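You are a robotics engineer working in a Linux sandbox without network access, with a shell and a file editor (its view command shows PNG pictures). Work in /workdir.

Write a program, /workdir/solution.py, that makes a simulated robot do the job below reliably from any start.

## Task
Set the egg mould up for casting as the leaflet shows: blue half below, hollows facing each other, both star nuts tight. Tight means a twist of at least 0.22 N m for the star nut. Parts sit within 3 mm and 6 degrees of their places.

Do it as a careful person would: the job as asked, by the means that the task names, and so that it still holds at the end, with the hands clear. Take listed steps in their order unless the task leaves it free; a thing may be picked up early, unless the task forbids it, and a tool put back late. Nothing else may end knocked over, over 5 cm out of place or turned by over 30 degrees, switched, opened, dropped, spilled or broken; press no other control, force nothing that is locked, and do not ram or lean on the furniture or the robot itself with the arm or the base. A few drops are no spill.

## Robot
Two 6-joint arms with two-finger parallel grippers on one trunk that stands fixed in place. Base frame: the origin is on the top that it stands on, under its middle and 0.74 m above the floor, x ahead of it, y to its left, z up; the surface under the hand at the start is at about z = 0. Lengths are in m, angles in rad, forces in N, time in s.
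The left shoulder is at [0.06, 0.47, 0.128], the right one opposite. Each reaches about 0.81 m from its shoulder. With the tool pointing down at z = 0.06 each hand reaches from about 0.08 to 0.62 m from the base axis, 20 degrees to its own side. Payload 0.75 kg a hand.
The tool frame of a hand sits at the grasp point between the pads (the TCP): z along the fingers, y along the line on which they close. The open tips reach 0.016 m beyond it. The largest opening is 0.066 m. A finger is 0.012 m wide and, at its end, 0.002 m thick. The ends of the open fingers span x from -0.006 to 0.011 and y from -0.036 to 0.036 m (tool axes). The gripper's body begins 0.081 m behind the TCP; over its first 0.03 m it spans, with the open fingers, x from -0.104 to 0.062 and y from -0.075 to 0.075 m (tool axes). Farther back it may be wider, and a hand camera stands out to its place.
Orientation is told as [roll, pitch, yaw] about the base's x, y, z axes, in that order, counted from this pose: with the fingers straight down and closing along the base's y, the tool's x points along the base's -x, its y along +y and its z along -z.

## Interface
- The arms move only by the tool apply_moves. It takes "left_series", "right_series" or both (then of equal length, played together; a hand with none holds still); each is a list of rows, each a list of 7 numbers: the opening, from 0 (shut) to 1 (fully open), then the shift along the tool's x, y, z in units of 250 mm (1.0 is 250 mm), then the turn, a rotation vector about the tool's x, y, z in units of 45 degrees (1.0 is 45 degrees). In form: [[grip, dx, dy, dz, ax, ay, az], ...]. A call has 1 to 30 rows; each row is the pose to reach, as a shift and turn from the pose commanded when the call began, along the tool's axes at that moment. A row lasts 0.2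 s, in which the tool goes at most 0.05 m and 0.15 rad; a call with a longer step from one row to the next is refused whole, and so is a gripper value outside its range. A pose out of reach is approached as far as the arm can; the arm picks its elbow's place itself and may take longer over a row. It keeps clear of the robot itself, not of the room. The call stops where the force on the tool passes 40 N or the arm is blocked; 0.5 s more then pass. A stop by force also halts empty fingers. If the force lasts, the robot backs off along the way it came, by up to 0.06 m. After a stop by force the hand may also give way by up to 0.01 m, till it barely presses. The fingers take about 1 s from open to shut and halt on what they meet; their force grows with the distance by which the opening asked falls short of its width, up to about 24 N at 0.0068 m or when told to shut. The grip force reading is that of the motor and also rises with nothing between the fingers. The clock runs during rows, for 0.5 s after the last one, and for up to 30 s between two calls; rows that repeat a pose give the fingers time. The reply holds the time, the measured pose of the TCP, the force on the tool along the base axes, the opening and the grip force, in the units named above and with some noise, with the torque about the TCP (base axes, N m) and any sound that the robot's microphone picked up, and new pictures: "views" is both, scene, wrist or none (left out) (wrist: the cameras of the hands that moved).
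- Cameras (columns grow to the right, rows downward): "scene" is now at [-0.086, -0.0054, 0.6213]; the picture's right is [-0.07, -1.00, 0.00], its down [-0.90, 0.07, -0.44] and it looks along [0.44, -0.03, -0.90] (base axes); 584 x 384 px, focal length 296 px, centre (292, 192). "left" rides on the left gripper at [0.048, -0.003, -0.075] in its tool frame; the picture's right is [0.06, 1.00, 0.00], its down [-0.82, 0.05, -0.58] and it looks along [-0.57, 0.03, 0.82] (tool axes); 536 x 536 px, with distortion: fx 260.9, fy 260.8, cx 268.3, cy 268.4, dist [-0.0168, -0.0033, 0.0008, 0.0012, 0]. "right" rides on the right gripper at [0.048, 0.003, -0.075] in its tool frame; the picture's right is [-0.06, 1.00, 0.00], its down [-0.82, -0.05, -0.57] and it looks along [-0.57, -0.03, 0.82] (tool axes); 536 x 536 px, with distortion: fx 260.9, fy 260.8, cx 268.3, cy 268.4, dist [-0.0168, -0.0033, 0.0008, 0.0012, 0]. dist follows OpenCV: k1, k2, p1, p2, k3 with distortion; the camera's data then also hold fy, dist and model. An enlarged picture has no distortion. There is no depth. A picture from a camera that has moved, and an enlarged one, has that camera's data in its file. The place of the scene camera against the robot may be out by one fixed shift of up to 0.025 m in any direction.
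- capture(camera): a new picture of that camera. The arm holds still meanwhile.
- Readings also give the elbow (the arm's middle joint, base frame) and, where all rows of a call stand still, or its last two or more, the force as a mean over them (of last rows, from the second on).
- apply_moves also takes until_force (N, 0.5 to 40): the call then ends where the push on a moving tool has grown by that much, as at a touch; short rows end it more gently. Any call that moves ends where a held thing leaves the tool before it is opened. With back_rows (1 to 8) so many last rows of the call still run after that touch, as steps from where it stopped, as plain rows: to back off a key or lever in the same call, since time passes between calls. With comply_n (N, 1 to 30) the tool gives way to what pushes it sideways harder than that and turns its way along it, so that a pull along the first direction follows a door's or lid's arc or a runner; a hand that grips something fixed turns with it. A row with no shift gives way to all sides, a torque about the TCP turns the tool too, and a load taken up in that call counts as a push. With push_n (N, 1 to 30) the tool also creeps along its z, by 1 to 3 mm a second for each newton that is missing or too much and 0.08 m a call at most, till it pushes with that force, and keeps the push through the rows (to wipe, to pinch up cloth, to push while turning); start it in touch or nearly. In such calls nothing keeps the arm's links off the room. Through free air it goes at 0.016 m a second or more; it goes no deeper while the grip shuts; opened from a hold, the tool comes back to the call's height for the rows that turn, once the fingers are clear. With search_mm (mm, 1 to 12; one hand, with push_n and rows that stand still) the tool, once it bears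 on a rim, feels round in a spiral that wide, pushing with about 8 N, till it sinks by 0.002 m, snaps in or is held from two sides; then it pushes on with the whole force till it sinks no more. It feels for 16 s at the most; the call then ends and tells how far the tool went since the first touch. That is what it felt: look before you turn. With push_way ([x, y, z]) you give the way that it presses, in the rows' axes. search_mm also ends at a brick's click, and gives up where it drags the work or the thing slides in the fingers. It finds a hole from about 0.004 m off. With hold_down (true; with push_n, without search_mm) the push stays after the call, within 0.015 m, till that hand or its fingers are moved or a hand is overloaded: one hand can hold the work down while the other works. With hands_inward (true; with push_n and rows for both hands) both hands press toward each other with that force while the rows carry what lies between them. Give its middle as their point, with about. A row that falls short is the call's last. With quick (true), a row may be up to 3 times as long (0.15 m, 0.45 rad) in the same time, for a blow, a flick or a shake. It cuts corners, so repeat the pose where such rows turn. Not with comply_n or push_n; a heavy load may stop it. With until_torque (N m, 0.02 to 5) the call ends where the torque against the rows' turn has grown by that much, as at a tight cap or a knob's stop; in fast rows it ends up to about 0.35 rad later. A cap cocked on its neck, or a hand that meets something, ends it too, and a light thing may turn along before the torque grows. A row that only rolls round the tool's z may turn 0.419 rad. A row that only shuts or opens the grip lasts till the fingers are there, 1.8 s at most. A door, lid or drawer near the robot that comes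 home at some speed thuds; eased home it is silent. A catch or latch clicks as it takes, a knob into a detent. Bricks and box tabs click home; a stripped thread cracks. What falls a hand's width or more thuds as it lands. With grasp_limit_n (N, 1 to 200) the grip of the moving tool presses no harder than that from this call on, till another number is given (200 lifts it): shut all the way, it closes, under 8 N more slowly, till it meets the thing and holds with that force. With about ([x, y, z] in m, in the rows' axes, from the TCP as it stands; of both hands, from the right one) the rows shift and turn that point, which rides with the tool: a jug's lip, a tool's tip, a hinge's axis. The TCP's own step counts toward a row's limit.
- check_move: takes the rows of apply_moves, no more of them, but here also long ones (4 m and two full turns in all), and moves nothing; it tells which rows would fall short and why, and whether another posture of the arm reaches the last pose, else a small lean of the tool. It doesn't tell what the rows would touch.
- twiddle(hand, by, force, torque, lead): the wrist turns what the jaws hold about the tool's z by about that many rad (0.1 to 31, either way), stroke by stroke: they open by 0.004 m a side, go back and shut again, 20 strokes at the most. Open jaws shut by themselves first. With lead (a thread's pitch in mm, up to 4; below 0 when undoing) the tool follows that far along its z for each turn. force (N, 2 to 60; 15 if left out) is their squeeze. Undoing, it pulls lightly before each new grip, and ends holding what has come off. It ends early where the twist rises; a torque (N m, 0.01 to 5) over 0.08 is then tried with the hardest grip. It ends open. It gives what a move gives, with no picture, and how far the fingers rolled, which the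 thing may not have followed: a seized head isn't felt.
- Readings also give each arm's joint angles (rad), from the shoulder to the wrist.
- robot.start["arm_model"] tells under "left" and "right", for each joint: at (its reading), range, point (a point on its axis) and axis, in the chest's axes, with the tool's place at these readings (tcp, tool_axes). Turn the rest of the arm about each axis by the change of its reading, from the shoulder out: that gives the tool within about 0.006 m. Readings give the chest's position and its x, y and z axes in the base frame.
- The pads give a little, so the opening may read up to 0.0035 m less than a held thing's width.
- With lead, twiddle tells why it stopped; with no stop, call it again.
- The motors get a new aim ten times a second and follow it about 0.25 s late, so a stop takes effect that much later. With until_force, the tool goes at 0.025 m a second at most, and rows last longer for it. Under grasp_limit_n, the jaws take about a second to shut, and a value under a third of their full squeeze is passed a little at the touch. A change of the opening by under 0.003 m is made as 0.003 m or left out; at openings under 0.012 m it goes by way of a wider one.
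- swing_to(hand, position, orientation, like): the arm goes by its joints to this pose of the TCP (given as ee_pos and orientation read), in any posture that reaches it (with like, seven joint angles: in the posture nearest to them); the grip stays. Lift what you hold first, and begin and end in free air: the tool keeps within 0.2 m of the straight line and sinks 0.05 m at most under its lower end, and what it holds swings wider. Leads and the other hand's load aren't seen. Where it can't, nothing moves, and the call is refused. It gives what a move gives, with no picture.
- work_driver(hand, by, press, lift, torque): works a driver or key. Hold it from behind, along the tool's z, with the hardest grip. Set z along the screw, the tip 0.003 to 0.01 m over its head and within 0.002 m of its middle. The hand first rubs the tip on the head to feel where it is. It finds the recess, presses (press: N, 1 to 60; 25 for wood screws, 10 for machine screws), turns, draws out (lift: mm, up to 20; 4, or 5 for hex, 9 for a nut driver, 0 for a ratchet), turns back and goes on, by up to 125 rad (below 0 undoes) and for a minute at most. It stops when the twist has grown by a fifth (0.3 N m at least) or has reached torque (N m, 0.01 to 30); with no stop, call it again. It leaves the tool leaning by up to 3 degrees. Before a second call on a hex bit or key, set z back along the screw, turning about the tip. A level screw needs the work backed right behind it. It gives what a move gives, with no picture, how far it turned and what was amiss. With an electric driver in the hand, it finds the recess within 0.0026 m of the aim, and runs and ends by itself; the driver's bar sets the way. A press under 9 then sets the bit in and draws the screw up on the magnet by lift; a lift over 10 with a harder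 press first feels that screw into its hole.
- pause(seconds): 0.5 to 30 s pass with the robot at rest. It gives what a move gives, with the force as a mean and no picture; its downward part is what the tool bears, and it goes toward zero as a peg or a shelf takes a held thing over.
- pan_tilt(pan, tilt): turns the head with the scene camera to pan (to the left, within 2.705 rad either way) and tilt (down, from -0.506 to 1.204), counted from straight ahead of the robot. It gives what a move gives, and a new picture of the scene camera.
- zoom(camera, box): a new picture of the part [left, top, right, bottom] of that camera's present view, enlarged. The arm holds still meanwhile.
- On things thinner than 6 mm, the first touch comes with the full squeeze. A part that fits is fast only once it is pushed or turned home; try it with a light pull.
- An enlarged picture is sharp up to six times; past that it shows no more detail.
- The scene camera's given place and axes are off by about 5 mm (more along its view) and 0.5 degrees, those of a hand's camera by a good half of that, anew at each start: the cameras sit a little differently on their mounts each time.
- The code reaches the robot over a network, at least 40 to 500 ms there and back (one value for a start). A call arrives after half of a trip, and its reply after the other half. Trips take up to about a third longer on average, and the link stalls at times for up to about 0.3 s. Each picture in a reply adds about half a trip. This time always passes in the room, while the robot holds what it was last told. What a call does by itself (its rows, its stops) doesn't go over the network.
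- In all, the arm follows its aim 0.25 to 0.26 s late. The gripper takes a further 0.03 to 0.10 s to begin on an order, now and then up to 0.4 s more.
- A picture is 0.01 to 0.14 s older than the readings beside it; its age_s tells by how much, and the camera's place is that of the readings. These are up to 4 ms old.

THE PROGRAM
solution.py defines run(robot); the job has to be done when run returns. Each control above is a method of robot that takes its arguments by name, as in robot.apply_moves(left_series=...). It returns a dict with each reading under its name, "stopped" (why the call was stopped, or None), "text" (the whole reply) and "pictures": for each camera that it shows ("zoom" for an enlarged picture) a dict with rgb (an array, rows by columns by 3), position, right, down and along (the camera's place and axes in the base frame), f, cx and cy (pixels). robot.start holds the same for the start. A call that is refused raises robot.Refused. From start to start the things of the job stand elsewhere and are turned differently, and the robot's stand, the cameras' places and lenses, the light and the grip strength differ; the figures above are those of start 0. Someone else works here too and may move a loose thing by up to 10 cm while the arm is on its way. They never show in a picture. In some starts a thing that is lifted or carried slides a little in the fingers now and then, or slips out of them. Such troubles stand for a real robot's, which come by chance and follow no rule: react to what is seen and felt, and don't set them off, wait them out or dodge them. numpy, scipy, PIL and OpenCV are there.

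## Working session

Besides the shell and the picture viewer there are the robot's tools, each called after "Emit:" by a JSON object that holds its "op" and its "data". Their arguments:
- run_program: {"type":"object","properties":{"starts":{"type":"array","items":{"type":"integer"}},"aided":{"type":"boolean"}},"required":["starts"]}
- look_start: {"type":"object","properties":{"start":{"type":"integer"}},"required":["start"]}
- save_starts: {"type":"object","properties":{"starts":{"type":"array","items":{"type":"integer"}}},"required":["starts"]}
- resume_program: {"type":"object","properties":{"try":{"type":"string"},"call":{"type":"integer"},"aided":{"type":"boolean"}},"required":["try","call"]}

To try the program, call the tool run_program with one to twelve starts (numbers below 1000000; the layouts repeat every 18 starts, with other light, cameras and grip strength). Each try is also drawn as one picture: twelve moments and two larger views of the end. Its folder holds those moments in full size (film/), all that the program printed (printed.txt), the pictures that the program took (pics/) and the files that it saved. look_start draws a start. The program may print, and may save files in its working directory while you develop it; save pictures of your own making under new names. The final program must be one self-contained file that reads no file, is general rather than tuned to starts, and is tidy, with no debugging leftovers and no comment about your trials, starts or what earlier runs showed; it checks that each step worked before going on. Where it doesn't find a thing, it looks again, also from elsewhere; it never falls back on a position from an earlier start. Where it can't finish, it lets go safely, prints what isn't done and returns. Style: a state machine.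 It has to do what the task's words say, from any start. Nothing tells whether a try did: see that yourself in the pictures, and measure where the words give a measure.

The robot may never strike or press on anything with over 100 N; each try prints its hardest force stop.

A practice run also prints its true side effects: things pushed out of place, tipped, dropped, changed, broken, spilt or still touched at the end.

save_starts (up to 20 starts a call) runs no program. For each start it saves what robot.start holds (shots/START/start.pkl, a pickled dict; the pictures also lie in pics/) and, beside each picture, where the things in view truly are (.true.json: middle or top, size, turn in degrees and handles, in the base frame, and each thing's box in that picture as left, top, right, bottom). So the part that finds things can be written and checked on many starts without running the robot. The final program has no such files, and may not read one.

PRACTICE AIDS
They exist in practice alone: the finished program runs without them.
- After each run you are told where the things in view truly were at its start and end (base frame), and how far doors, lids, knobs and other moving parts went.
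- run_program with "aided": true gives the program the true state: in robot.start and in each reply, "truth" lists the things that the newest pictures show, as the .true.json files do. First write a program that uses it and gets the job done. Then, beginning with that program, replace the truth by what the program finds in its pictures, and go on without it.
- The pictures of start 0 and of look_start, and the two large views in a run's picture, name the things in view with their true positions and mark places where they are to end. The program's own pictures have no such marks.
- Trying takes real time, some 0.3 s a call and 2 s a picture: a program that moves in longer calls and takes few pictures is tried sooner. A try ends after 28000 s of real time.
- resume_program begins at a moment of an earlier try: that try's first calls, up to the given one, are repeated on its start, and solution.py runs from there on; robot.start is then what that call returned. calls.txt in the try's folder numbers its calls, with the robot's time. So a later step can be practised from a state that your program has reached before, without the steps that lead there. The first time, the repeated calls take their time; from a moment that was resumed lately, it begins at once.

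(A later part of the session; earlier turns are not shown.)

View /workdir/tmp/a.png

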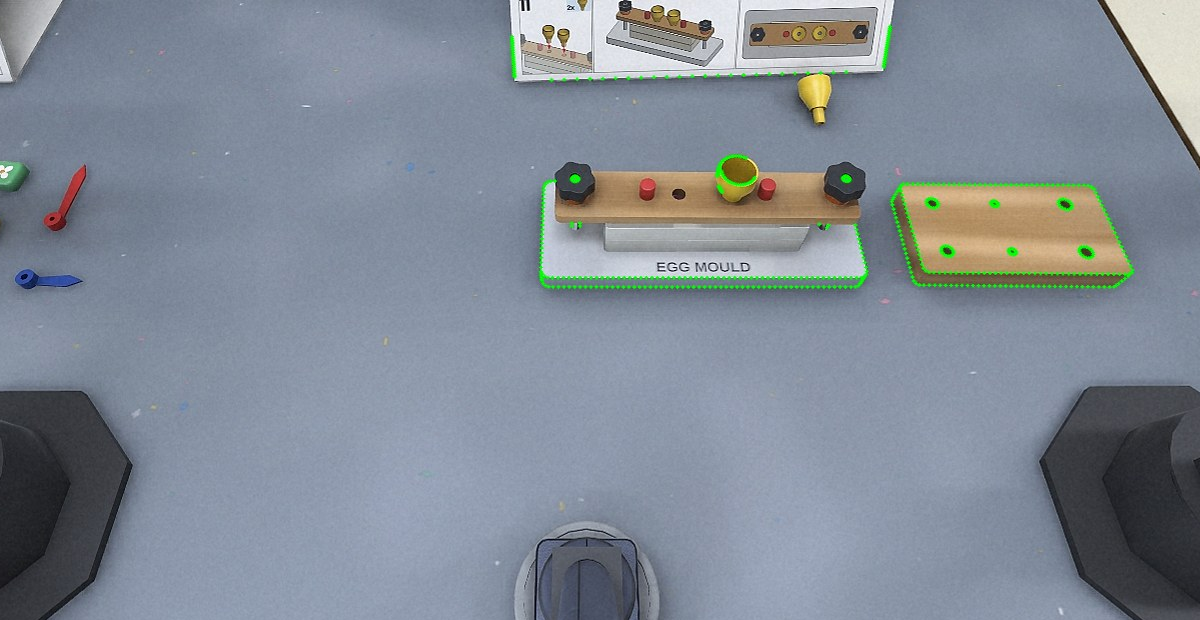

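```bash
cd /workdir && wc -l src/*.py && cat src/a_head.py src/b_shapes.py
```

```text
   75 src/a_head.py
  167 src/b_shapes.py
  203 src/c_fit.py
   60 src/d_kin.py
  107 src/e_parts.py
  135 src/f_belief.py
  186 src/g_arm.py
  346 src/h_bench.py
  177 src/i_plan.py
  437 src/j_job.py
 1893 total
import cv2
import numpy as np
from scipy.spatial import ConvexHull
from scipy.spatial.transform import Rotation

MM = 0.001
DEG = np.pi / 180
HANDS = ("left", "right")
DOWN = np.diag([-1.0, 1.0, -1.0])       # tool axes with the fingers straight down
UP = np.array([0.0, 0.0, 1.0])


# ---------------------------------------------------------------- poses (4 x 4)

def rot(vec):
    return cv2.Rodrigues(np.asarray(vec, float))[0]


def rotvec(R):
    return Rotation.from_matrix(R).as_rotvec()


def pose(p=(0, 0, 0), R=None):
    T = np.eye(4)
    T[:3, 3] = p
    if R is not None:
        T[:3, :3] = R
    return T


def flat(x, y, yaw=0.0, z=0.0):
    return pose((x, y, z), rot((0, 0, yaw)))


def inv(T):
    return pose(-T[:3, :3].T @ T[:3, 3], T[:3, :3].T)


def carry(T, pts):
    return np.asarray(pts) @ T[:3, :3].T + T[:3, 3]


def nudge(T, d):
    """T shifted by d[:3] and turned about its own origin by d[3:], in the outer axes."""
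    return pose(T[:3, 3] + d[:3], rot(d[3:]) @ T[:3, :3])


def gap(A, B):
    """The nudge that takes B to A."""
    return np.r_[A[:3, 3] - B[:3, 3], rotvec(A[:3, :3] @ B[:3, :3].T)]


def shifted(T, d):
    return pose(T[:3, 3] + d, T[:3, :3])


def heading(T):
    return np.arctan2(T[1, 0], T[0, 0])


def wrap(a, period=2 * np.pi):
    return (a + period / 2) % period - period / 2


def norm(v):
    return np.linalg.norm(v, axis=-1)


def unit(v):
    return v / np.maximum(norm(v), 1e-12)[..., None]


def spread(*sigmas):
    return np.diag(np.square(sigmas))


# ---------------------------------------------------------------- solids

class Slab:
    """A plate with rounded corners, round holes, and perhaps a window through it or outlines on its top."""

    def __init__(self, length, width, height, corner, holes=(), window=None, marks=(), feet=0.0):
        self.half = np.array([length, width]) * MM / 2
        self.height, self.corner = height * MM, corner * MM
        self.holes = np.array(holes, float).reshape(-1, 3) * MM
        self.window = None if window is None else np.array(window) * MM / 2
        self.low, self.high = np.r_[-self.half, feet * MM], np.r_[self.half, self.height]
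        rims = [self.outline(self.half, self.corner)]
        if self.window is not None:
            p, n = self.outline(self.window, 0.5 * MM)
            rims.append((p, -n))
        rings = [(p, n, z) for p, n in rims for z in (self.low[2], self.height)]
        for x, y, diameter in self.holes:
            n = circle(16)
            rings.append((np.array([x, y]) + n * diameter / 2, -n, self.height))
        for p in marks:
            rings.append((p * MM, unit(np.roll(p, 1, 0) - np.roll(p, -1, 0))[:, ::-1] * (-1, 1), self.height))
        self.points = np.vstack([np.c_[p, np.full(len(p), z)] for p, n, z in rings])
        self.tangents = np.vstack([np.c_[-n[:, 1], n[:, 0], np.zeros(len(n))] for p, n, z in rings])

    @staticmethod
    def outline(half, corner, step=5 * MM):
        points, normals = [], []
        for k in range(4):
            turn = rot((0, 0, k * np.pi / 2))[:2, :2]
            a, b = (half if k % 2 == 0 else half[::-1]) - corner
            count = max(3, int(2 * b / step))
            along = ((np.arange(count) + 0.5) / count * 2 - 1) * b
            arc = circle(4 * max(1, int(corner / (2 * MM))), 0.5)[:int(corner / (2 * MM))]
            points.append(np.vstack([np.c_[np.full(count, a + corner), along], [a, b] + corner * arc]) @ turn.T)
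            normals.append(np.vstack([np.tile([1.0, 0], (count, 1)), arc]) @ turn.T)
        return np.vstack(points), np.vstack(normals)

    def distance(self, p):
        q = np.abs(p[..., :2]) - self.half + self.corner
        d = norm(np.maximum(q, 0)) + np.minimum(q.max(-1), 0) - self.corner
        if self.window is not None:
            d = np.maximum(d, (self.window - np.abs(p[..., :2])).min(-1))
        for x, y, diameter in self.holes:
            d = np.maximum(d, diameter / 2 - np.hypot(p[..., 0] - x, p[..., 1] - y))
        return join(d, np.maximum(self.low[2] - p[..., 2], p[..., 2] - self.height))

    def edges(self, eye):
        points, tangents = [self.points], [self.tangents]
        for sx in (-1, 1):
            for sy in (-1, 1):
                centre = (self.half - self.corner) * (sx, sy)
                for n in grazing(eye[:2] - centre, self.corner):
                    if n[0] * sx > 0 and n[1] * sy > 0:
                        z = np.linspace(0.2, 0.8, 4) * self.height
                        points.append(np.c_[np.tile(centre + n * self.corner, (4, 1)), z])
                        tangents.append(np.tile(UP, (4, 1)))
        return np.vstack(points), np.vstack(tangents)


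class Lathe:
    """A turned solid: (radius, height) pairs from the bottom up, with a bore of the same form."""

    def __init__(self, profile, bore=(), at=(0, 0), rings=None, lobes=0.0):
        self.profile = np.array(profile, float) * MM
        self.bore = np.array(bore, float).reshape(-1, 2) * MM
        self.at = np.array([*at, 0.0]) * MM
        self.lobes = lobes * MM
        reach = self.profile[:, 0].max() + self.lobes
        self.low = self.at + (-reach, -reach, self.profile[0, 1])
        self.high = self.at + (reach, reach, self.profile[-1, 1])
        points, tangents = [], []
        chosen = self.profile if rings is None else self.profile[list(rings)]
        for r, z, wave in [(r, z, self.lobes) for r, z in chosen] + [(r, z, 0) for r, z in self.bore[-1:]]:
            n = circle(int(np.clip(r / MM * 3.5, 16, 48)))
            angle = np.arctan2(n[:, 1], n[:, 0])[:, None]
            radius = r + wave * np.cos(6 * angle)
            points.append(np.c_[n * radius, np.full(len(n), z)])
            t = n[:, ::-1] * (-1, 1) * radius - 6 * wave * np.sin(6 * angle) * n
            tangents.append(np.c_[unit(t), np.zeros(len(n))])
        self.points = np.vstack(points or [np.zeros((0, 3))]) + self.at
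        self.tangents = np.vstack(tangents or [np.zeros((0, 3))])

    def distance(self, p):
        p = p - self.at
        r, z = np.hypot(p[..., 0], p[..., 1]), p[..., 2]
        d = r - np.interp(z, self.profile[:, 1], self.profile[:, 0])
        if self.lobes:
            d -= self.lobes * np.cos(6 * np.arctan2(p[..., 1], p[..., 0]))
        if len(self.bore):
            d = np.maximum(d, np.interp(z, self.bore[:, 1], self.bore[:, 0]) - r)
        return join(d, np.maximum(self.low[2] - z, z - self.high[2]))

    def edges(self, eye):
        points, tangents = [self.points], [self.tangents]
        eye = eye - self.at
        for (r0, z0), (r1, z1) in zip(self.profile[:-1], self.profile[1:]):
            if z1 - z0 > 2.5 * MM and not self.lobes:
                count = int(np.clip((z1 - z0) / (1.2 * MM), 4, 16))
                s = (np.arange(count)[:, None] + 0.5) / count
                for n in grazing(eye[:2], r0 + (r1 - r0) * (eye[2] - z0) / (z1 - z0)):
                    a, b = np.r_[n * r0, z0], np.r_[n * r1, z1]
                    points.append(a + (b - a) * s + self.at)
                    tangents.append(np.tile(unit(b - a), (count, 1)))
        return np.vstack(points), np.vstack(tangents)


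class Hull:
    """A convex solid round some corner points; it only hides things."""

    def __init__(self, corners):
        self.corners = np.array(corners, float)
        self.planes = np.unique(ConvexHull(self.corners).equations.round(7), axis=0)
        self.low, self.high = self.corners.min(0), self.corners.max(0)
        self.points = self.corners

    def distance(self, p):
        return (p @ self.planes[:, :3].T + self.planes[:, 3]).max(-1)


def circle(count, phase=0.0):
    a = (np.arange(count) + phase) * 2 * np.pi / count
    return np.c_[np.cos(a), np.sin(a)]


def grazing(eye, radius):
    """Normals of a circle round the origin where sight lines from the eye graze it."""
    if norm(eye) <= abs(radius):
        return []
    a, b = np.arctan2(eye[1], eye[0]), np.arccos(radius / norm(eye))
    return [np.array([np.cos(c), np.sin(c)]) for c in (a - b, a + b)]


def join(across, along):
    return np.hypot(np.maximum(across, 0), np.maximum(along, 0)) + np.minimum(np.maximum(across, along), 0)


def hidden(solid, points, eye, margin):
    """Which points the solid, grown by the margin, hides from the eye (all in the solid's axes)."""
    ray = eye - points
    ray = np.where(np.abs(ray) < 1e-9, 1e-9, ray)
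    grow = max(margin, 0)
    a, b = (solid.low - grow - points) / ray, (solid.high + grow - points) / ray
    enter, leave = np.minimum(a, b).max(1).clip(0, 1), np.maximum(a, b).min(1).clip(0, 1)
    hit = np.flatnonzero(leave > enter)
    result = np.zeros(len(points), bool)
    if len(hit):
        s = enter[hit, None] + (leave - enter)[hit, None] * np.linspace(0.01, 0.99, 28)
        result[hit] = solid.distance(points[hit, None] + ray[hit, None] * s[..., None]).min(1) < margin
    return result


class Wire:
    """Straight edges that are always in sight."""

    def __init__(self, segments, count=24):
        a, b = np.array(segments).transpose(1, 0, 2)
        s = np.linspace(0.1, 0.9, count)[:, None, None]
        self.points, self.tangents = (a + (b - a) * s).reshape(-1, 3), np.tile(unit(b - a), (count, 1))
        self.low = self.high = np.zeros(3)

    def distance(self, p):
        return np.ones(p.shape[:-1])

    def edges(self, eye):
        return self.points, self.tangents
```

```bash
cd /workdir && cat src/c_fit.py src/d_kin.py
```

```text
# ---------------------------------------------------------------- pictures and edge fitting

class View:
    """A picture with its lens. Points are given in the camera's axes: right, down, along."""

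    def __init__(self, picture):
        self.rgb = np.asarray(picture["rgb"])[..., :3]
        self.f = np.array([picture["f"], picture.get("fy") or picture["f"]], float)
        self.centre = np.array([picture["cx"], picture["cy"]]) - 0.5
        self.dist = np.array(picture.get("dist", np.zeros(5)), float)
        axes = np.array([picture["right"], picture["down"], picture["along"]], float).T
        self.given = pose(picture["position"], Rotation.from_matrix(axes).as_matrix())
        self.size = np.array(self.rgb.shape[1::-1])
        self.smooth = cv2.GaussianBlur(self.rgb.astype(np.float32), (0, 0), 0.9)
        self.fields = {}

    def project(self, points):
        points = np.asarray(points)
        xy = np.clip(points[..., :2] / np.maximum(points[..., 2:], 1e-4), -2, 2)
        x, y = xy[..., 0], xy[..., 1]
        k1, k2, p1, p2, k3 = self.dist
        r2 = np.minimum(x * x + y * y, 3)
        radial = 1 + r2 * (k1 + r2 * (k2 + r2 * k3))
        bent = np.stack([x * radial + 2 * p1 * x * y + p2 * (r2 + 2 * x * x),
                         y * radial + 2 * p2 * x * y + p1 * (r2 + 2 * y * y)], -1)
        return bent * self.f + self.centre

    def rays(self, pixels):
        plain = (np.asarray(pixels, float).reshape(-1, 1, 2) - self.centre) / self.f
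        xy = cv2.undistortPoints(plain, np.eye(3), self.dist).reshape(-1, 2)
        return np.c_[xy, np.ones(len(xy))]

    def within(self, pixels, border):
        return ((pixels > border) & (pixels < self.size - 1 - border)).all(-1)

    def field(self, blur):
        """Thin edges as (cos, sin) of twice their direction, blurred so that a clear line peaks at 1."""
        if None not in self.fields:
            soft = cv2.GaussianBlur(self.smooth, (0, 0), 0.9)
            gx, gy = (cv2.Sobel(soft, cv2.CV_32F, *order) / 8 for order in ((1, 0), (0, 1)))
            c, s = (gx * gx - gy * gy).mean(2), 2 * (gx * gy).mean(2)
            power = np.hypot(c, s) + 1e-6
            angle = np.arctan2(s, c) / 2
            x, y = np.meshgrid(*(np.arange(n, dtype=np.float32) for n in self.size))
            dx, dy = np.cos(angle), np.sin(angle)
            ridge = ((power >= cv2.remap(power, x + dx, y + dy, cv2.INTER_LINEAR))
                     & (power >= cv2.remap(power, x - dx, y - dy, cv2.INTER_LINEAR)))
            self.faint = max(1.0, 3.5 * np.sqrt(np.median(power)))
            weight = ridge / (power + self.faint ** 2)
            self.fields[None] = np.dstack([c * weight, s * weight]).astype(np.float32)
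        if blur not in self.fields:
            step = max(1, blur // 2)
            small = cv2.resize(self.fields[None], None, fx=1 / step, fy=1 / step, interpolation=cv2.INTER_AREA)
            self.fields[blur] = cv2.GaussianBlur(small, (0, 0), blur / step) * blur * 2.5, step
        return self.fields[blur]

    def edges_near(self, pixels, normals, reach):
        """Offset (px) and clearness (0 to 1) of the likeliest edge along each normal."""
        self.field(1)
        steps = np.arange(-np.ceil(reach) - 2, np.ceil(reach) + 2.1, 0.5)
        line = pixels[:, None] + normals[:, None] * steps[:, None]
        side = (normals[:, ::-1] * (-1, 1))[:, None]
        colour = sum(sample(self.smooth, line + side * k) for k in (-1.5, 0, 1.5)) / 3
        slope = np.sqrt(np.square(colour[:, 2:] - colour[:, :-2]).mean(2))
        before, here, after = slope[:, :-2], slope[:, 1:-1], slope[:, 2:]
        steps = steps[2:-2]
        clear = here ** 2 / (here ** 2 + (1.5 * self.faint) ** 2) * ((here >= before) & (here > after))
        best = (clear * here ** 0.3 * np.exp(-(steps / reach) ** 2)).argmax(1)
        a, b, c = (m[np.arange(len(best)), best] for m in (before, here, after))
        fine = np.clip(0.5 * (a - c) / np.minimum(a - 2 * b + c, -1e-6), -0.5, 0.5) * 0.5
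        return steps[best] + fine, clear[np.arange(len(best)), best]


def sample(image, pixels):
    pixels = pixels.astype(np.float32)
    return cv2.remap(image, pixels[..., 0], pixels[..., 1], cv2.INTER_LINEAR, borderMode=cv2.BORDER_REPLICATE)


def visible_edges(body, blockers):
    """Edge points and tangents of a body, a list of (solid, pose), seen from the origin past the blockers."""
    points, tangents = [], []
    for solid, T in body:
        p, t = solid.edges(np.linalg.inv(T)[:3, 3])
        points.append(carry(T, p))
        tangents.append(t @ T[:3, :3].T)
    points, tangents = np.vstack(points), np.vstack(tangents)
    for solid, T, margin in [(s, T, -0.15 * MM) for s, T in body] + list(blockers):
        back = np.linalg.inv(T)
        keep = ~hidden(solid, carry(back, points), back[:3, 3], margin)
        points, tangents = points[keep], tangents[keep]
    return points, tangents


class Trace:
    """The edge points of a body that one view shows, and how a nudge of the body moves them in it."""

    def __init__(self, view, points, tangents, origin, border=4):
        pixels = view.project(points)
        keep = np.flatnonzero(view.within(pixels, border) & (points[:, 2] > 0.01))
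        keep = keep[np.sort(np.unique(pixels[keep] // 2.5 @ (1, 10000), return_index=True)[1])]    # one to a spot
        points, tangents, self.pixels = points[keep], tangents[keep], pixels[keep]
        along = unit(view.project(points + tangents * 1e-4) - self.pixels)
        self.view, self.points, self.normals = view, points, along[:, ::-1] * (-1, 1)
        self.scale = view.f[0] / points[:, 2]
        moves = [np.broadcast_to(e, points.shape) for e in np.eye(3)] + [np.cross(e, points - origin) for e in np.eye(3)]
        self.flow = np.stack([(view.project(points + m * 1e-5) - self.pixels) / 1e-5 for m in moves], -1)
        self.across = np.einsum("nk,nkd->nd", self.normals, self.flow)

    def scores(self, nudges, blur):
        """For each nudge, the summed agreement of the moved points with the picture's edges."""
        field, step = self.view.field(int(2 ** np.clip(np.round(np.log2(blur * np.median(self.scale))), 0, 5)))
        pixels = self.pixels + (nudges @ self.flow.reshape(-1, 6).T).reshape(len(nudges), -1, 2)
        nx, ny = self.normals.T
        agreement = (sample(field, (pixels + 0.5) / step - 0.5) * np.c_[nx * nx - ny * ny, 2 * nx * ny]).sum(-1)
        return np.clip(agreement, -0.2, 0.8).sum(1)


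class Fit:
    """The pose of a body in the camera's axes, fitted to the edges in pictures taken from one place.

    body: (solid, pose in the body) pairs; blockers: (solid, pose in the camera's axes, margin).
    Results: pose, information (without the prior's), support (the share of edge points found),
    count (of edge points in sight) and surprise (the distance from the guess, in deviations).
    """

    def __init__(self, views, body, guess, prior, blockers=(), search=True):
        self.views, self.body, self.guess, self.blockers = views, body, guess, blockers
        self.prior = prior + spread(*[1e-5] * 3, *[1e-4] * 3)
        self.stiffness = np.linalg.inv(self.prior)
        self.pose, self.information, self.support, self.count, self.surprise = guess, np.zeros((6, 6)), 0.0, 0, 0.0
        seen = self.outline(guess)
        starts = self.search(seen) if search and self.traces(seen, guess) else [guess]
        results = [r for r in (self.refine(T) for T in starts) if r]
        if results:
            _, self.pose, self.information, self.support, self.count = max(results, key=lambda r: r[0])
            d = gap(self.pose, guess)
            self.surprise = np.sqrt(d @ self.stiffness @ d)

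    def evidence(self):
        return self.count * (self.support - 0.4)

    def outline(self, T):
        points, tangents = visible_edges([(s, T @ place) for s, place in self.body], self.blockers)
        return carry(inv(T), points), tangents @ T[:3, :3]

    def traces(self, seen, T, thin=1):
        points, tangents = carry(T, seen[0][::thin]), seen[1][::thin] @ T[:3, :3].T
        return [t for t in (Trace(v, points, tangents, T[:3, 3]) for v in self.views) if len(t.pixels) >= 6]

    def search(self, seen):
        """Annealed random search over the prior; returns a few distinct starting poses."""
        traces = self.traces(seen, self.guess, 1 + len(seen[0]) // 160) or self.traces(seen, self.guess)
        total = sum(len(t.pixels) for t in traces)
        moves = np.vstack([t.across / t.scale[:, None] for t in traces])
        metric = moves.T @ moves / total
        blur = max(0.4 * np.sqrt(np.trace(metric @ self.prior)), 0.3 * MM)
        finest = max(0.3 * MM, 1.2 / max(np.median(t.scale) for t in traces))
        rng = np.random.default_rng(0)
        cloud = 1.3 * rng.standard_normal((1500, 6)) @ np.linalg.cholesky(self.prior).T
        while True:
            score = sum(t.scores(cloud, blur) for t in traces) / total
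            score -= 0.002 * np.einsum("ni,ij,nj->n", cloud, self.stiffness, cloud)
            ranked, leaders = cloud[np.argsort(-score)[:300]], []
            while len(ranked) and len(leaders) < (3 if blur <= finest else 10):
                leaders.append(ranked[0])
                d = ranked - ranked[0]
                ranked = ranked[np.einsum("ni,ij,nj->n", d, metric, d) > (1.5 * blur) ** 2]
            if blur <= finest:
                return [nudge(self.guess, d) for d in leaders]
            local = np.linalg.cholesky(np.linalg.inv(self.stiffness + metric / (0.6 * blur) ** 2))
            cloud = np.vstack([leaders] + [d + rng.standard_normal((500 // (k + 2), 6)) @ local.T
                                           for k, d in enumerate(leaders)])
            blur = max(blur * 0.6, finest)

    def refine(self, T):
        for k, reach in enumerate((1.5, 1.0, 0.7, 0.5, 0.4, 0.4)):
            if k % 3 == 0:
                seen = self.outline(T)
            rows, offsets, clear, noise = [], [], [], []
            for t in self.traces(seen, T):
                offset, c = t.view.edges_near(t.pixels, t.normals, max(reach * MM * np.median(t.scale), 1 + reach * 1.5))
                rows.append(t.across)
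                offsets.append(offset)
                clear.append(c)
                noise.append(np.hypot(0.3, 0.08 * MM * t.scale))
            if not rows:
                return None
            noise, clear = np.concatenate(noise), np.concatenate(clear)
            A, b = np.vstack(rows) / noise[:, None], np.concatenate(offsets) / noise
            share = min(1.0, 25 / len(b))           # neighbouring points share their errors
            d, drift = np.zeros(6), gap(T, self.guess)
            for width in (5, 3, 2, 1.5):
                weight = clear / (1 + ((b - A @ d) / (width * max(1, reach / 0.5))) ** 2) ** 2
                information = (A.T * weight) @ A * share
                d = np.linalg.solve(information + self.stiffness, (A.T * weight) @ b * share - self.stiffness @ drift)
            T = nudge(T, d)
        found = np.minimum(1, 1.5 * clear) * np.exp(-((b - A @ d) / 3) ** 2)
        lengthwise = np.square(unit(A[:, :3]) @ T[:3, 0])
        support = min(found.mean(), (found @ lengthwise + 2) / (lengthwise.sum() + 2) + 0.15)
        drift = gap(T, self.guess)
        return found.sum() / (len(b) + 15) - 0.002 * drift @ self.stiffness @ drift, T, information, support, len(b)


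# ---------------------------------------------------------------- arm kinematics

def turned(axis, angles):
    """Rotation matrices about y (axis 1) or z (axis 2) for an array of angles."""
    c, s = np.cos(angles), np.sin(angles)
    R = np.zeros(np.shape(angles) + (3, 3))
    i, j = (axis + 1) % 3, (axis + 2) % 3
    R[..., axis, axis], R[..., i, i], R[..., j, j], R[..., i, j], R[..., j, i] = 1, c, c, -s, s
    return R


class Chain:
    """Waist, shoulder, elbow and a three-axis wrist; both arms are counted like the right one."""

    def __init__(self, model, chest):
        point, at = np.array(model["point"]), np.array(model["at"])
        self.shoulder = point[1] + chest
        self.upper, self.fore = norm(point[3] - point[1]), norm(point[5] - point[3])
        self.hand = norm(np.array(model["tcp"]) - point[5])
        elbow, wrist = (unit(v) for v in (point[3] - point[1], point[5] - point[3]))
        self.crook = at[3] - np.arccos(elbow @ wrist)
        self.limits = np.delete(model["range"], 2, 0).T
        self.limits[0, [0, 2, 3, 4]] = -2.1, self.crook + 0.15, -1.9, 0.15     # clear of singular postures
        self.limits[1, [0, 3]] = 2.1, 1.9

    def links(self, q):
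        """Elbow and wrist points and tool poses for joint angles of any leading shape."""
        q = np.moveaxis(np.asarray(q, float), -1, 0)
        waist = turned(2, q[0])
        elbow = self.shoulder + self.upper * (waist @ turned(1, q[1] + self.crook))[..., 2]
        fore = waist @ turned(1, q[1] + q[2])
        wrist = elbow + self.fore * fore[..., 2]
        T = np.zeros(q.shape[1:] + (4, 4))
        T[..., :3, :3] = fore @ turned(2, q[3]) @ turned(1, q[4]) @ turned(2, q[5])
        T[..., :3, 3], T[..., 3, 3] = wrist + self.hand * T[..., :3, 2], 1
        return elbow, wrist, T

    def tool(self, q):
        return self.links(q)[2]

    def joints(self, T):
        w = T[..., :3, 3] - self.hand * T[..., :3, 2] - self.shoulder
        a, b, d = self.upper, self.fore, norm(w)
        waist = np.arctan2(w[..., 1], w[..., 0])
        lean = np.arctan2(norm(w[..., :2]), w[..., 2]) - np.arccos(np.clip((a * a + d * d - b * b) / (2 * a * d), -1, 1))
        bend = np.arccos(np.clip((d * d - a * a - b * b) / (2 * a * b), -1, 1))
        R = np.swapaxes(turned(2, waist) @ turned(1, lean + bend), -1, -2) @ T[..., :3, :3]
        return np.stack([waist, lean - self.crook, bend + self.crook, np.arctan2(R[..., 1, 2], R[..., 0, 2]),
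                         np.arccos(np.clip(R[..., 2, 2], -1, 1)), np.arctan2(R[..., 2, 1], -R[..., 2, 0])], -1)

    def room(self, q):
        """How far (rad) the joints are from their limits, less where a margin matters; below 0 is out of reach."""
        return np.minimum((q - self.limits[0]) * (1, 1, 0.35, 1, 0.6, 0.5), (self.limits[1] - q) * (1, 1, 1, 1, 1, 0.5)).min(-1)

    def between(self, a, b):
        """Joint angles from a to b, a row's length apart."""
        T = self.tool(np.linspace(a, b, 9))
        steps = np.array([gap(A, B) for A, B in zip(T[1:], T[:-1])])
        return list(np.linspace(a, b, int(8 * max(norm(steps[:, :3]).max() / 0.042, norm(steps[:, 3:]).max() / 0.13)) + 2)[1:])
```

```bash
cd /workdir && cat src/e_parts.py src/f_belief.py
```

```text
# ---------------------------------------------------------------- the parts of the set (sizes in mm)

ORIGIN = np.eye(4)
TIP = 16 * MM           # from the TCP to the finger ends
FULL_OPENING = 66 * MM


def lying(height, middle, slope=0.0):
    """A turned part on its side along x, its top towards +x, with a point of its axis over the origin."""
    return pose((0, 0, height * MM), rot((0, np.pi / 2 - slope * DEG, 0))) @ pose((0, 0, -middle * MM))


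def is_propped(rest):
    """Whether a part can only lie so while it leans on something."""
    return 0.4 < rest[2, 2] < 0.99


class Grip:
    """A way to hold a part: the tool's pose in the part's axes, leaning about the line of closing."""

    def __init__(self, width, pinch, depth, lean, along=0, offset=3.0, cost=0.0, final=True, roll=0):
        R = rot((roll * DEG, 0, 0)) @ rot((0, lean * DEG, 0)) @ DOWN
        self.width, self.cost, self.final = width * MM, cost, final
        self.pinch = np.array([offset * MM, 0, TIP - depth * MM])
        self.tool = pose(np.array([along, 0, pinch]) * MM - R @ self.pinch, R)


def grips(width, pinch, room, leans, fallen=False, **more):
    """Grips at several leans, each as deep as the room under the pinch lets the finger ends go."""
    tilts = [(90 - abs(lean) if fallen else abs(lean)) * DEG for lean in leans]
    return [Grip(width, pinch, min(8.0, (room - 5 * np.sin(t)) / np.cos(t)), lean, **more) for lean, t in zip(leans, tilts)]


def bar_grips(width, pinch, room):
    return [g for along in (0, -20, 20) for g in grips(width, pinch, room, LEANS, along=along, cost=abs(along) / 15)]


class Kind:
    """A sort of thing. Its origin is the middle of its underside as it sits in the set, its length along x.

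    colour: brightness, red over blue and green over both, as logarithms against the table, and their tolerances.
    rests: the ways it can lie on the table. folds: how many turns about z look alike, 0 for all.
    face: the solid that shows the colour.
    """

    def __init__(self, name, solids, colour=None, grips=(), rests=(ORIGIN,), folds=2, face=None, soft=False):
        self.name, self.colour, self.grips, self.rests, self.folds = name, colour, grips, rests, folds
        self.body, self.face, self.soft = [(solid, ORIGIN) for solid in solids], face or solids[0], soft
        self.low, self.high = np.min([s.low for s in solids], 0), np.max([s.high for s in solids], 0)
        self.height, self.middle = self.high[2], (self.low + self.high) / 2
        self.radius = norm(self.high - self.middle)
        self.points = np.vstack([s.points for s in solids])
        self.feet = np.array([(x * (folds == 2), 0, 0) for x in (self.low[0], self.high[0])])   # what has to be in place
        self.turns = np.array([flat(0, 0, a) for a in np.linspace(0, 2 * np.pi, folds or 24, endpoint=False)])

    def distance(self, p):
        return np.min([solid.distance(p) for solid, _ in self.body], 0)


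def both(*holes):
    return [(side * x, 0, diameter) for x, diameter in holes for side in (-1, 1)]


def egg(side):
    c, s = circle(28).T
    return np.c_[side * (38.9 + 20.8 * c), 14.7 * s * (1 - 0.135 * c)]


LEANS = (0, -10, 10, -20, 20, -30, 30)
WOOD = (0.0, 0.65, 0.08), (0.3, 0.2, 0.1)
STUD = [(3.85, 20), (3.85, 96), (2.9, 98)]

BASE = Kind("base", [Slab(300, 110, 20, 8.4, both((74, 11)), feet=2.4)]
            + [Lathe(STUD, at=(x, 0), rings=[2]) for x in (-118, 118)],
            ((0.38, 0.06, 0.0), (0.16, 0.12, 0.08)))
BLOCK = Kind("pin block", [Slab(190, 100, 24, 6, [(x, y, d) for x, d in ((-68, 11), (-8, 6.5), (60, 12.3)) for y in (-27, 27)])],
             WOOD, folds=1)
GUIDE = Kind("guide pin", [Lathe([(3.7, 0), (5, 2.5), (5, 49.5), (3.7, 52)], rings=[0, 3])], None,
             grips(10, 42, 20, (0, -10, -20, -30)) + grips(10, 38, 4, (-55, -45, -35), True) + grips(10, 26, 4, (-90, 90), True, final=False),
             [lying(5, 26)], folds=0)
BLUE = Kind("blue half", [Slab(170, 44, 22, 3.6, both((74, 10.4)), marks=[egg(-1), egg(1)])],
            ((0.1, -0.65, 0.11), (0.35, 0.25, 0.15)), bar_grips(44, 11, 8), soft=True)
PINK = Kind("pink half", [Slab(170, 44, 22, 3.6, both((74, 10.4), (53, 5.4), (24, 11.4)))],
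            ((0.2, 0.33, -0.27), (0.35, 0.22, 0.13)), bar_grips(44, 11, 8), soft=True)
JACKET = Kind("jacket", [Slab(183, 57, 21, 4.4, window=(171, 45))], ((0.42, 0.12, 0.02), (0.2, 0.17, 0.08)),
              bar_grips(57, 11, 8))
PLATE = Kind("clamp plate", [Slab(270, 50, 10, 7.1, both((118, 8.7), (53, 5.4), (24, 11.6)))], WOOD, bar_grips(50, 5, 3.5))
SPACER = Kind("spacer", [Lathe([(12, 0), (12, 9)], [(4.5, 0), (4.5, 9)])], ((-0.05, 1.2, 0.03), (0.3, 0.35, 0.14)),
              grips(24, 4.5, 3, LEANS), folds=0)
NUT = Kind("star nut", [Lathe([(16.4, 3.7), (16.4, 17)], [(4.35, 3.7), (4.35, 17)], lobes=1.24),
                        Lathe([(9, 0), (9, 3.7)], [(4.35, 0), (4.35, 3.7)], rings=[])], ((-0.8, 0.03, 0.0), (0.42, 0.2, 0.1)),
           grips(31, 10.5, 7, [0], offset=0.0) + grips(31, 10.5, 7, LEANS[1:], final=False), folds=6)
CORE = Kind("core pin", [Lathe([(7, 30), (7, 45), (6, 46)], rings=[0, 1]), Lathe([(1.3, 0), (2.5, 2), (2.5, 30)], rings=[0])],
            ((-0.35, 1.05, -0.45), (0.45, 0.45, 0.18)),
            grips(14, 38, 5.5, (-55, -45, -35), True) + grips(14, 38, 5.5, (55, 45), True, cost=2.5)
            + grips(14, 38, 5.5, (-90, 90, -75, 75, -105, 105), True, final=False)
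            + [Grip(46, 23, 3.4, 0, cost=1.5, final=False, roll=roll) for roll in (-90, 90)],
            [lying(7, 38), lying(33, 38, 60), lying(22, 38, 35)], folds=0)
SPOUT = Kind("spout", [Lathe([(4.8, 0), (5.5, 1), (5.5, 16), (9, 16.01), (9, 19), (17, 36), (17, 50)],
                             [(3.5, 0), (3.5, 16), (7, 19), (15, 36), (15, 50)], rings=[0, 6])],
             ((-0.5, 1.6, 0.6), (0.8, 0.6, 0.25)), grips(34, 43, 6, LEANS + (-40, 40))
             + grips(34, 43, 8, (-72, 72), True, final=False), [ORIGIN, lying(16.2, 36, 18)], folds=0)
LEAFLET = Kind("leaflet", [Wire([[(-0.21, -0.019, 0.001), (0.21, -0.019, 0.001)]]
                                + [[(x, -0.019, 0), (x, 0.009, 0.05)] for x in (-0.21, 0.21)])],
               ((0.5, 0.08, 0.0), (0.22, 0.18, 0.08)), folds=1, face=Slab(420, 16, 1, 1))
LEAFLET_STAND = Hull([(x, y, z) for x in (-0.21, 0.21) for y, z in ((-0.019, 0), (0.127, 0.266), (0.27, 0))])

# ---------------------------------------------------------------- what is known, and how well

def lever(start, end):
    """Turns a nudge about one point into the same motion about another."""
    J = np.eye(6)
    J[:3, 3:] = np.cross(np.eye(3), end - start).T
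    return J


def axes(R):
    return np.kron(np.eye(2), R)


def doubt(across, up, tilt, spin):
    """A pose's covariance from deviations in mm and degrees."""
    return spread(across * MM, across * MM, up * MM, tilt * DEG, tilt * DEG, spin * DEG)


class Belief:
    """One Kalman filter over the poses of all things and the errors of the arms and the head."""

    def __init__(self):
        self.items, self.cov = [], np.zeros((0, 0))

    def add(self, item):
        item.rows = slice(len(self.cov), len(self.cov) + 6)
        self.items.append(item)
        self.cov = np.pad(self.cov, (0, 6))
        return item

    def matrix(self, links):
        H = np.zeros((6, len(self.cov)))
        for item, J in links:
            H[:, item.rows] += J
        return H

    def derive(self, item, T, cov, links=()):
        """Gives the item a new pose whose error follows the linked items', with cov on top."""
        H = self.matrix(links)
        cross = H @ self.cov
        self.cov[item.rows], self.cov[:, item.rows] = cross, cross.T
        self.cov[item.rows, item.rows] = cross @ H.T + cov
        item.pose = T

    def loosen(self, item, cov, riders=()):
        """The item may have moved by cov, and the riders with it."""
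        G = np.zeros((len(self.cov), 6))
        for other in (item, *riders):
            G[other.rows] = lever(item.pose[:3, 3], other.pose[:3, 3])
        self.cov += G @ cov @ G.T

    def variance(self, links):
        H = self.matrix(links)
        return H @ self.cov @ H.T

    def absorb(self, links, noise, fit):
        H = self.matrix(links)
        cross = self.cov @ H.T
        gain = cross @ np.linalg.inv(np.eye(6) + fit.information @ (H @ cross + noise))
        step = gain @ (fit.information + fit.stiffness) @ gap(fit.pose, fit.guess)
        self.cov -= gain @ fit.information @ cross.T
        self.cov = (self.cov + self.cov.T) / 2
        for item in self.items:
            item.pose = nudge(item.pose, step[item.rows])


class Error:
    """How far a true pose is from the one reported."""

    def __init__(self, belief, cov):
        belief.derive(belief.add(self), ORIGIN, cov)

    def value(self):
        return gap(self.pose, ORIGIN)


class Thing:
    """Its pose is in the base frame, or in the tool's axes while an arm holds it."""

    def __init__(self, belief, kind):
        self.kind, self.arm, self.seat, self.found = kind, None, None, False
        self.hints = []     # poses to try first when it is lost
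        belief.derive(belief.add(self), ORIGIN, np.zeros((6, 6)))

    def place(self):
        return self.arm.tool() @ self.pose if self.arm else self.pose

    def body(self):
        """Its solids; a rubber one is as much narrower as the fingers squeeze it."""
        squeeze = self.arm.opening / (2 * self.kind.high[1]) if self.arm and self.kind.soft else 1
        return [(solid, np.diag([1, min(1, squeeze), 1, 1])) for solid, _ in self.kind.body]

    def middle(self):
        return carry(self.place(), self.kind.middle)

    def about_middle(self, cov, T=None):
        """A covariance meant for the thing's middle, as one for its origin; a round thing gets no spin."""
        T = self.pose if T is None else T
        J = lever(carry(T, self.kind.middle), T[:3, 3])
        if not self.kind.folds:
            J[3:, 3:] -= np.outer(T[:3, 2], T[:3, 2])
        return J @ cov @ J.T


class Eye:
    """A picture, the place it was taken from, and the errors that this place depends on."""

    def __init__(self, view, read, errors, arm=None, blockers=()):
        self.view, self.read, self.errors, self.pivot = view, read, errors, read[:3, 3]
        self.arm, self.blockers = arm, list(blockers)

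    def place(self):
        return nudge(self.read, sum(error.value() for error in self.errors)) @ (self.arm.mount if self.arm else ORIGIN)

    def sight(self, thing):
        """The thing's pose in the camera's axes, and how it moves with the belief's items."""
        if thing.arm is self.arm is not None:
            back = inv(self.arm.mount)
            return back @ thing.pose, [(thing, axes(back[:3, :3]))]
        back, T = inv(self.place()), thing.place()
        turn = axes(back[:3, :3])
        return back @ T, [(thing, turn)] + [(e, -turn @ lever(self.pivot, T[:3, 3])) for e in self.errors]

    def in_front(self, thing, T, others):
        """The solids that may hide a thing whose pose in the camera's axes is T."""
        centre, found = carry(T, thing.kind.middle), list(self.blockers)
        for other in others:
            if other is not thing and other.found:
                B = self.sight(other)[0]
                c = carry(B, other.kind.middle)
                nearest = centre * np.clip(c @ centre / (centre @ centre), 0, 1)
                if norm(c - nearest) < other.kind.radius + thing.kind.radius:
                    found += [(solid, B, (1.5 if other.arm else -0.3) * MM) for solid, _ in other.kind.body]
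        return found
```

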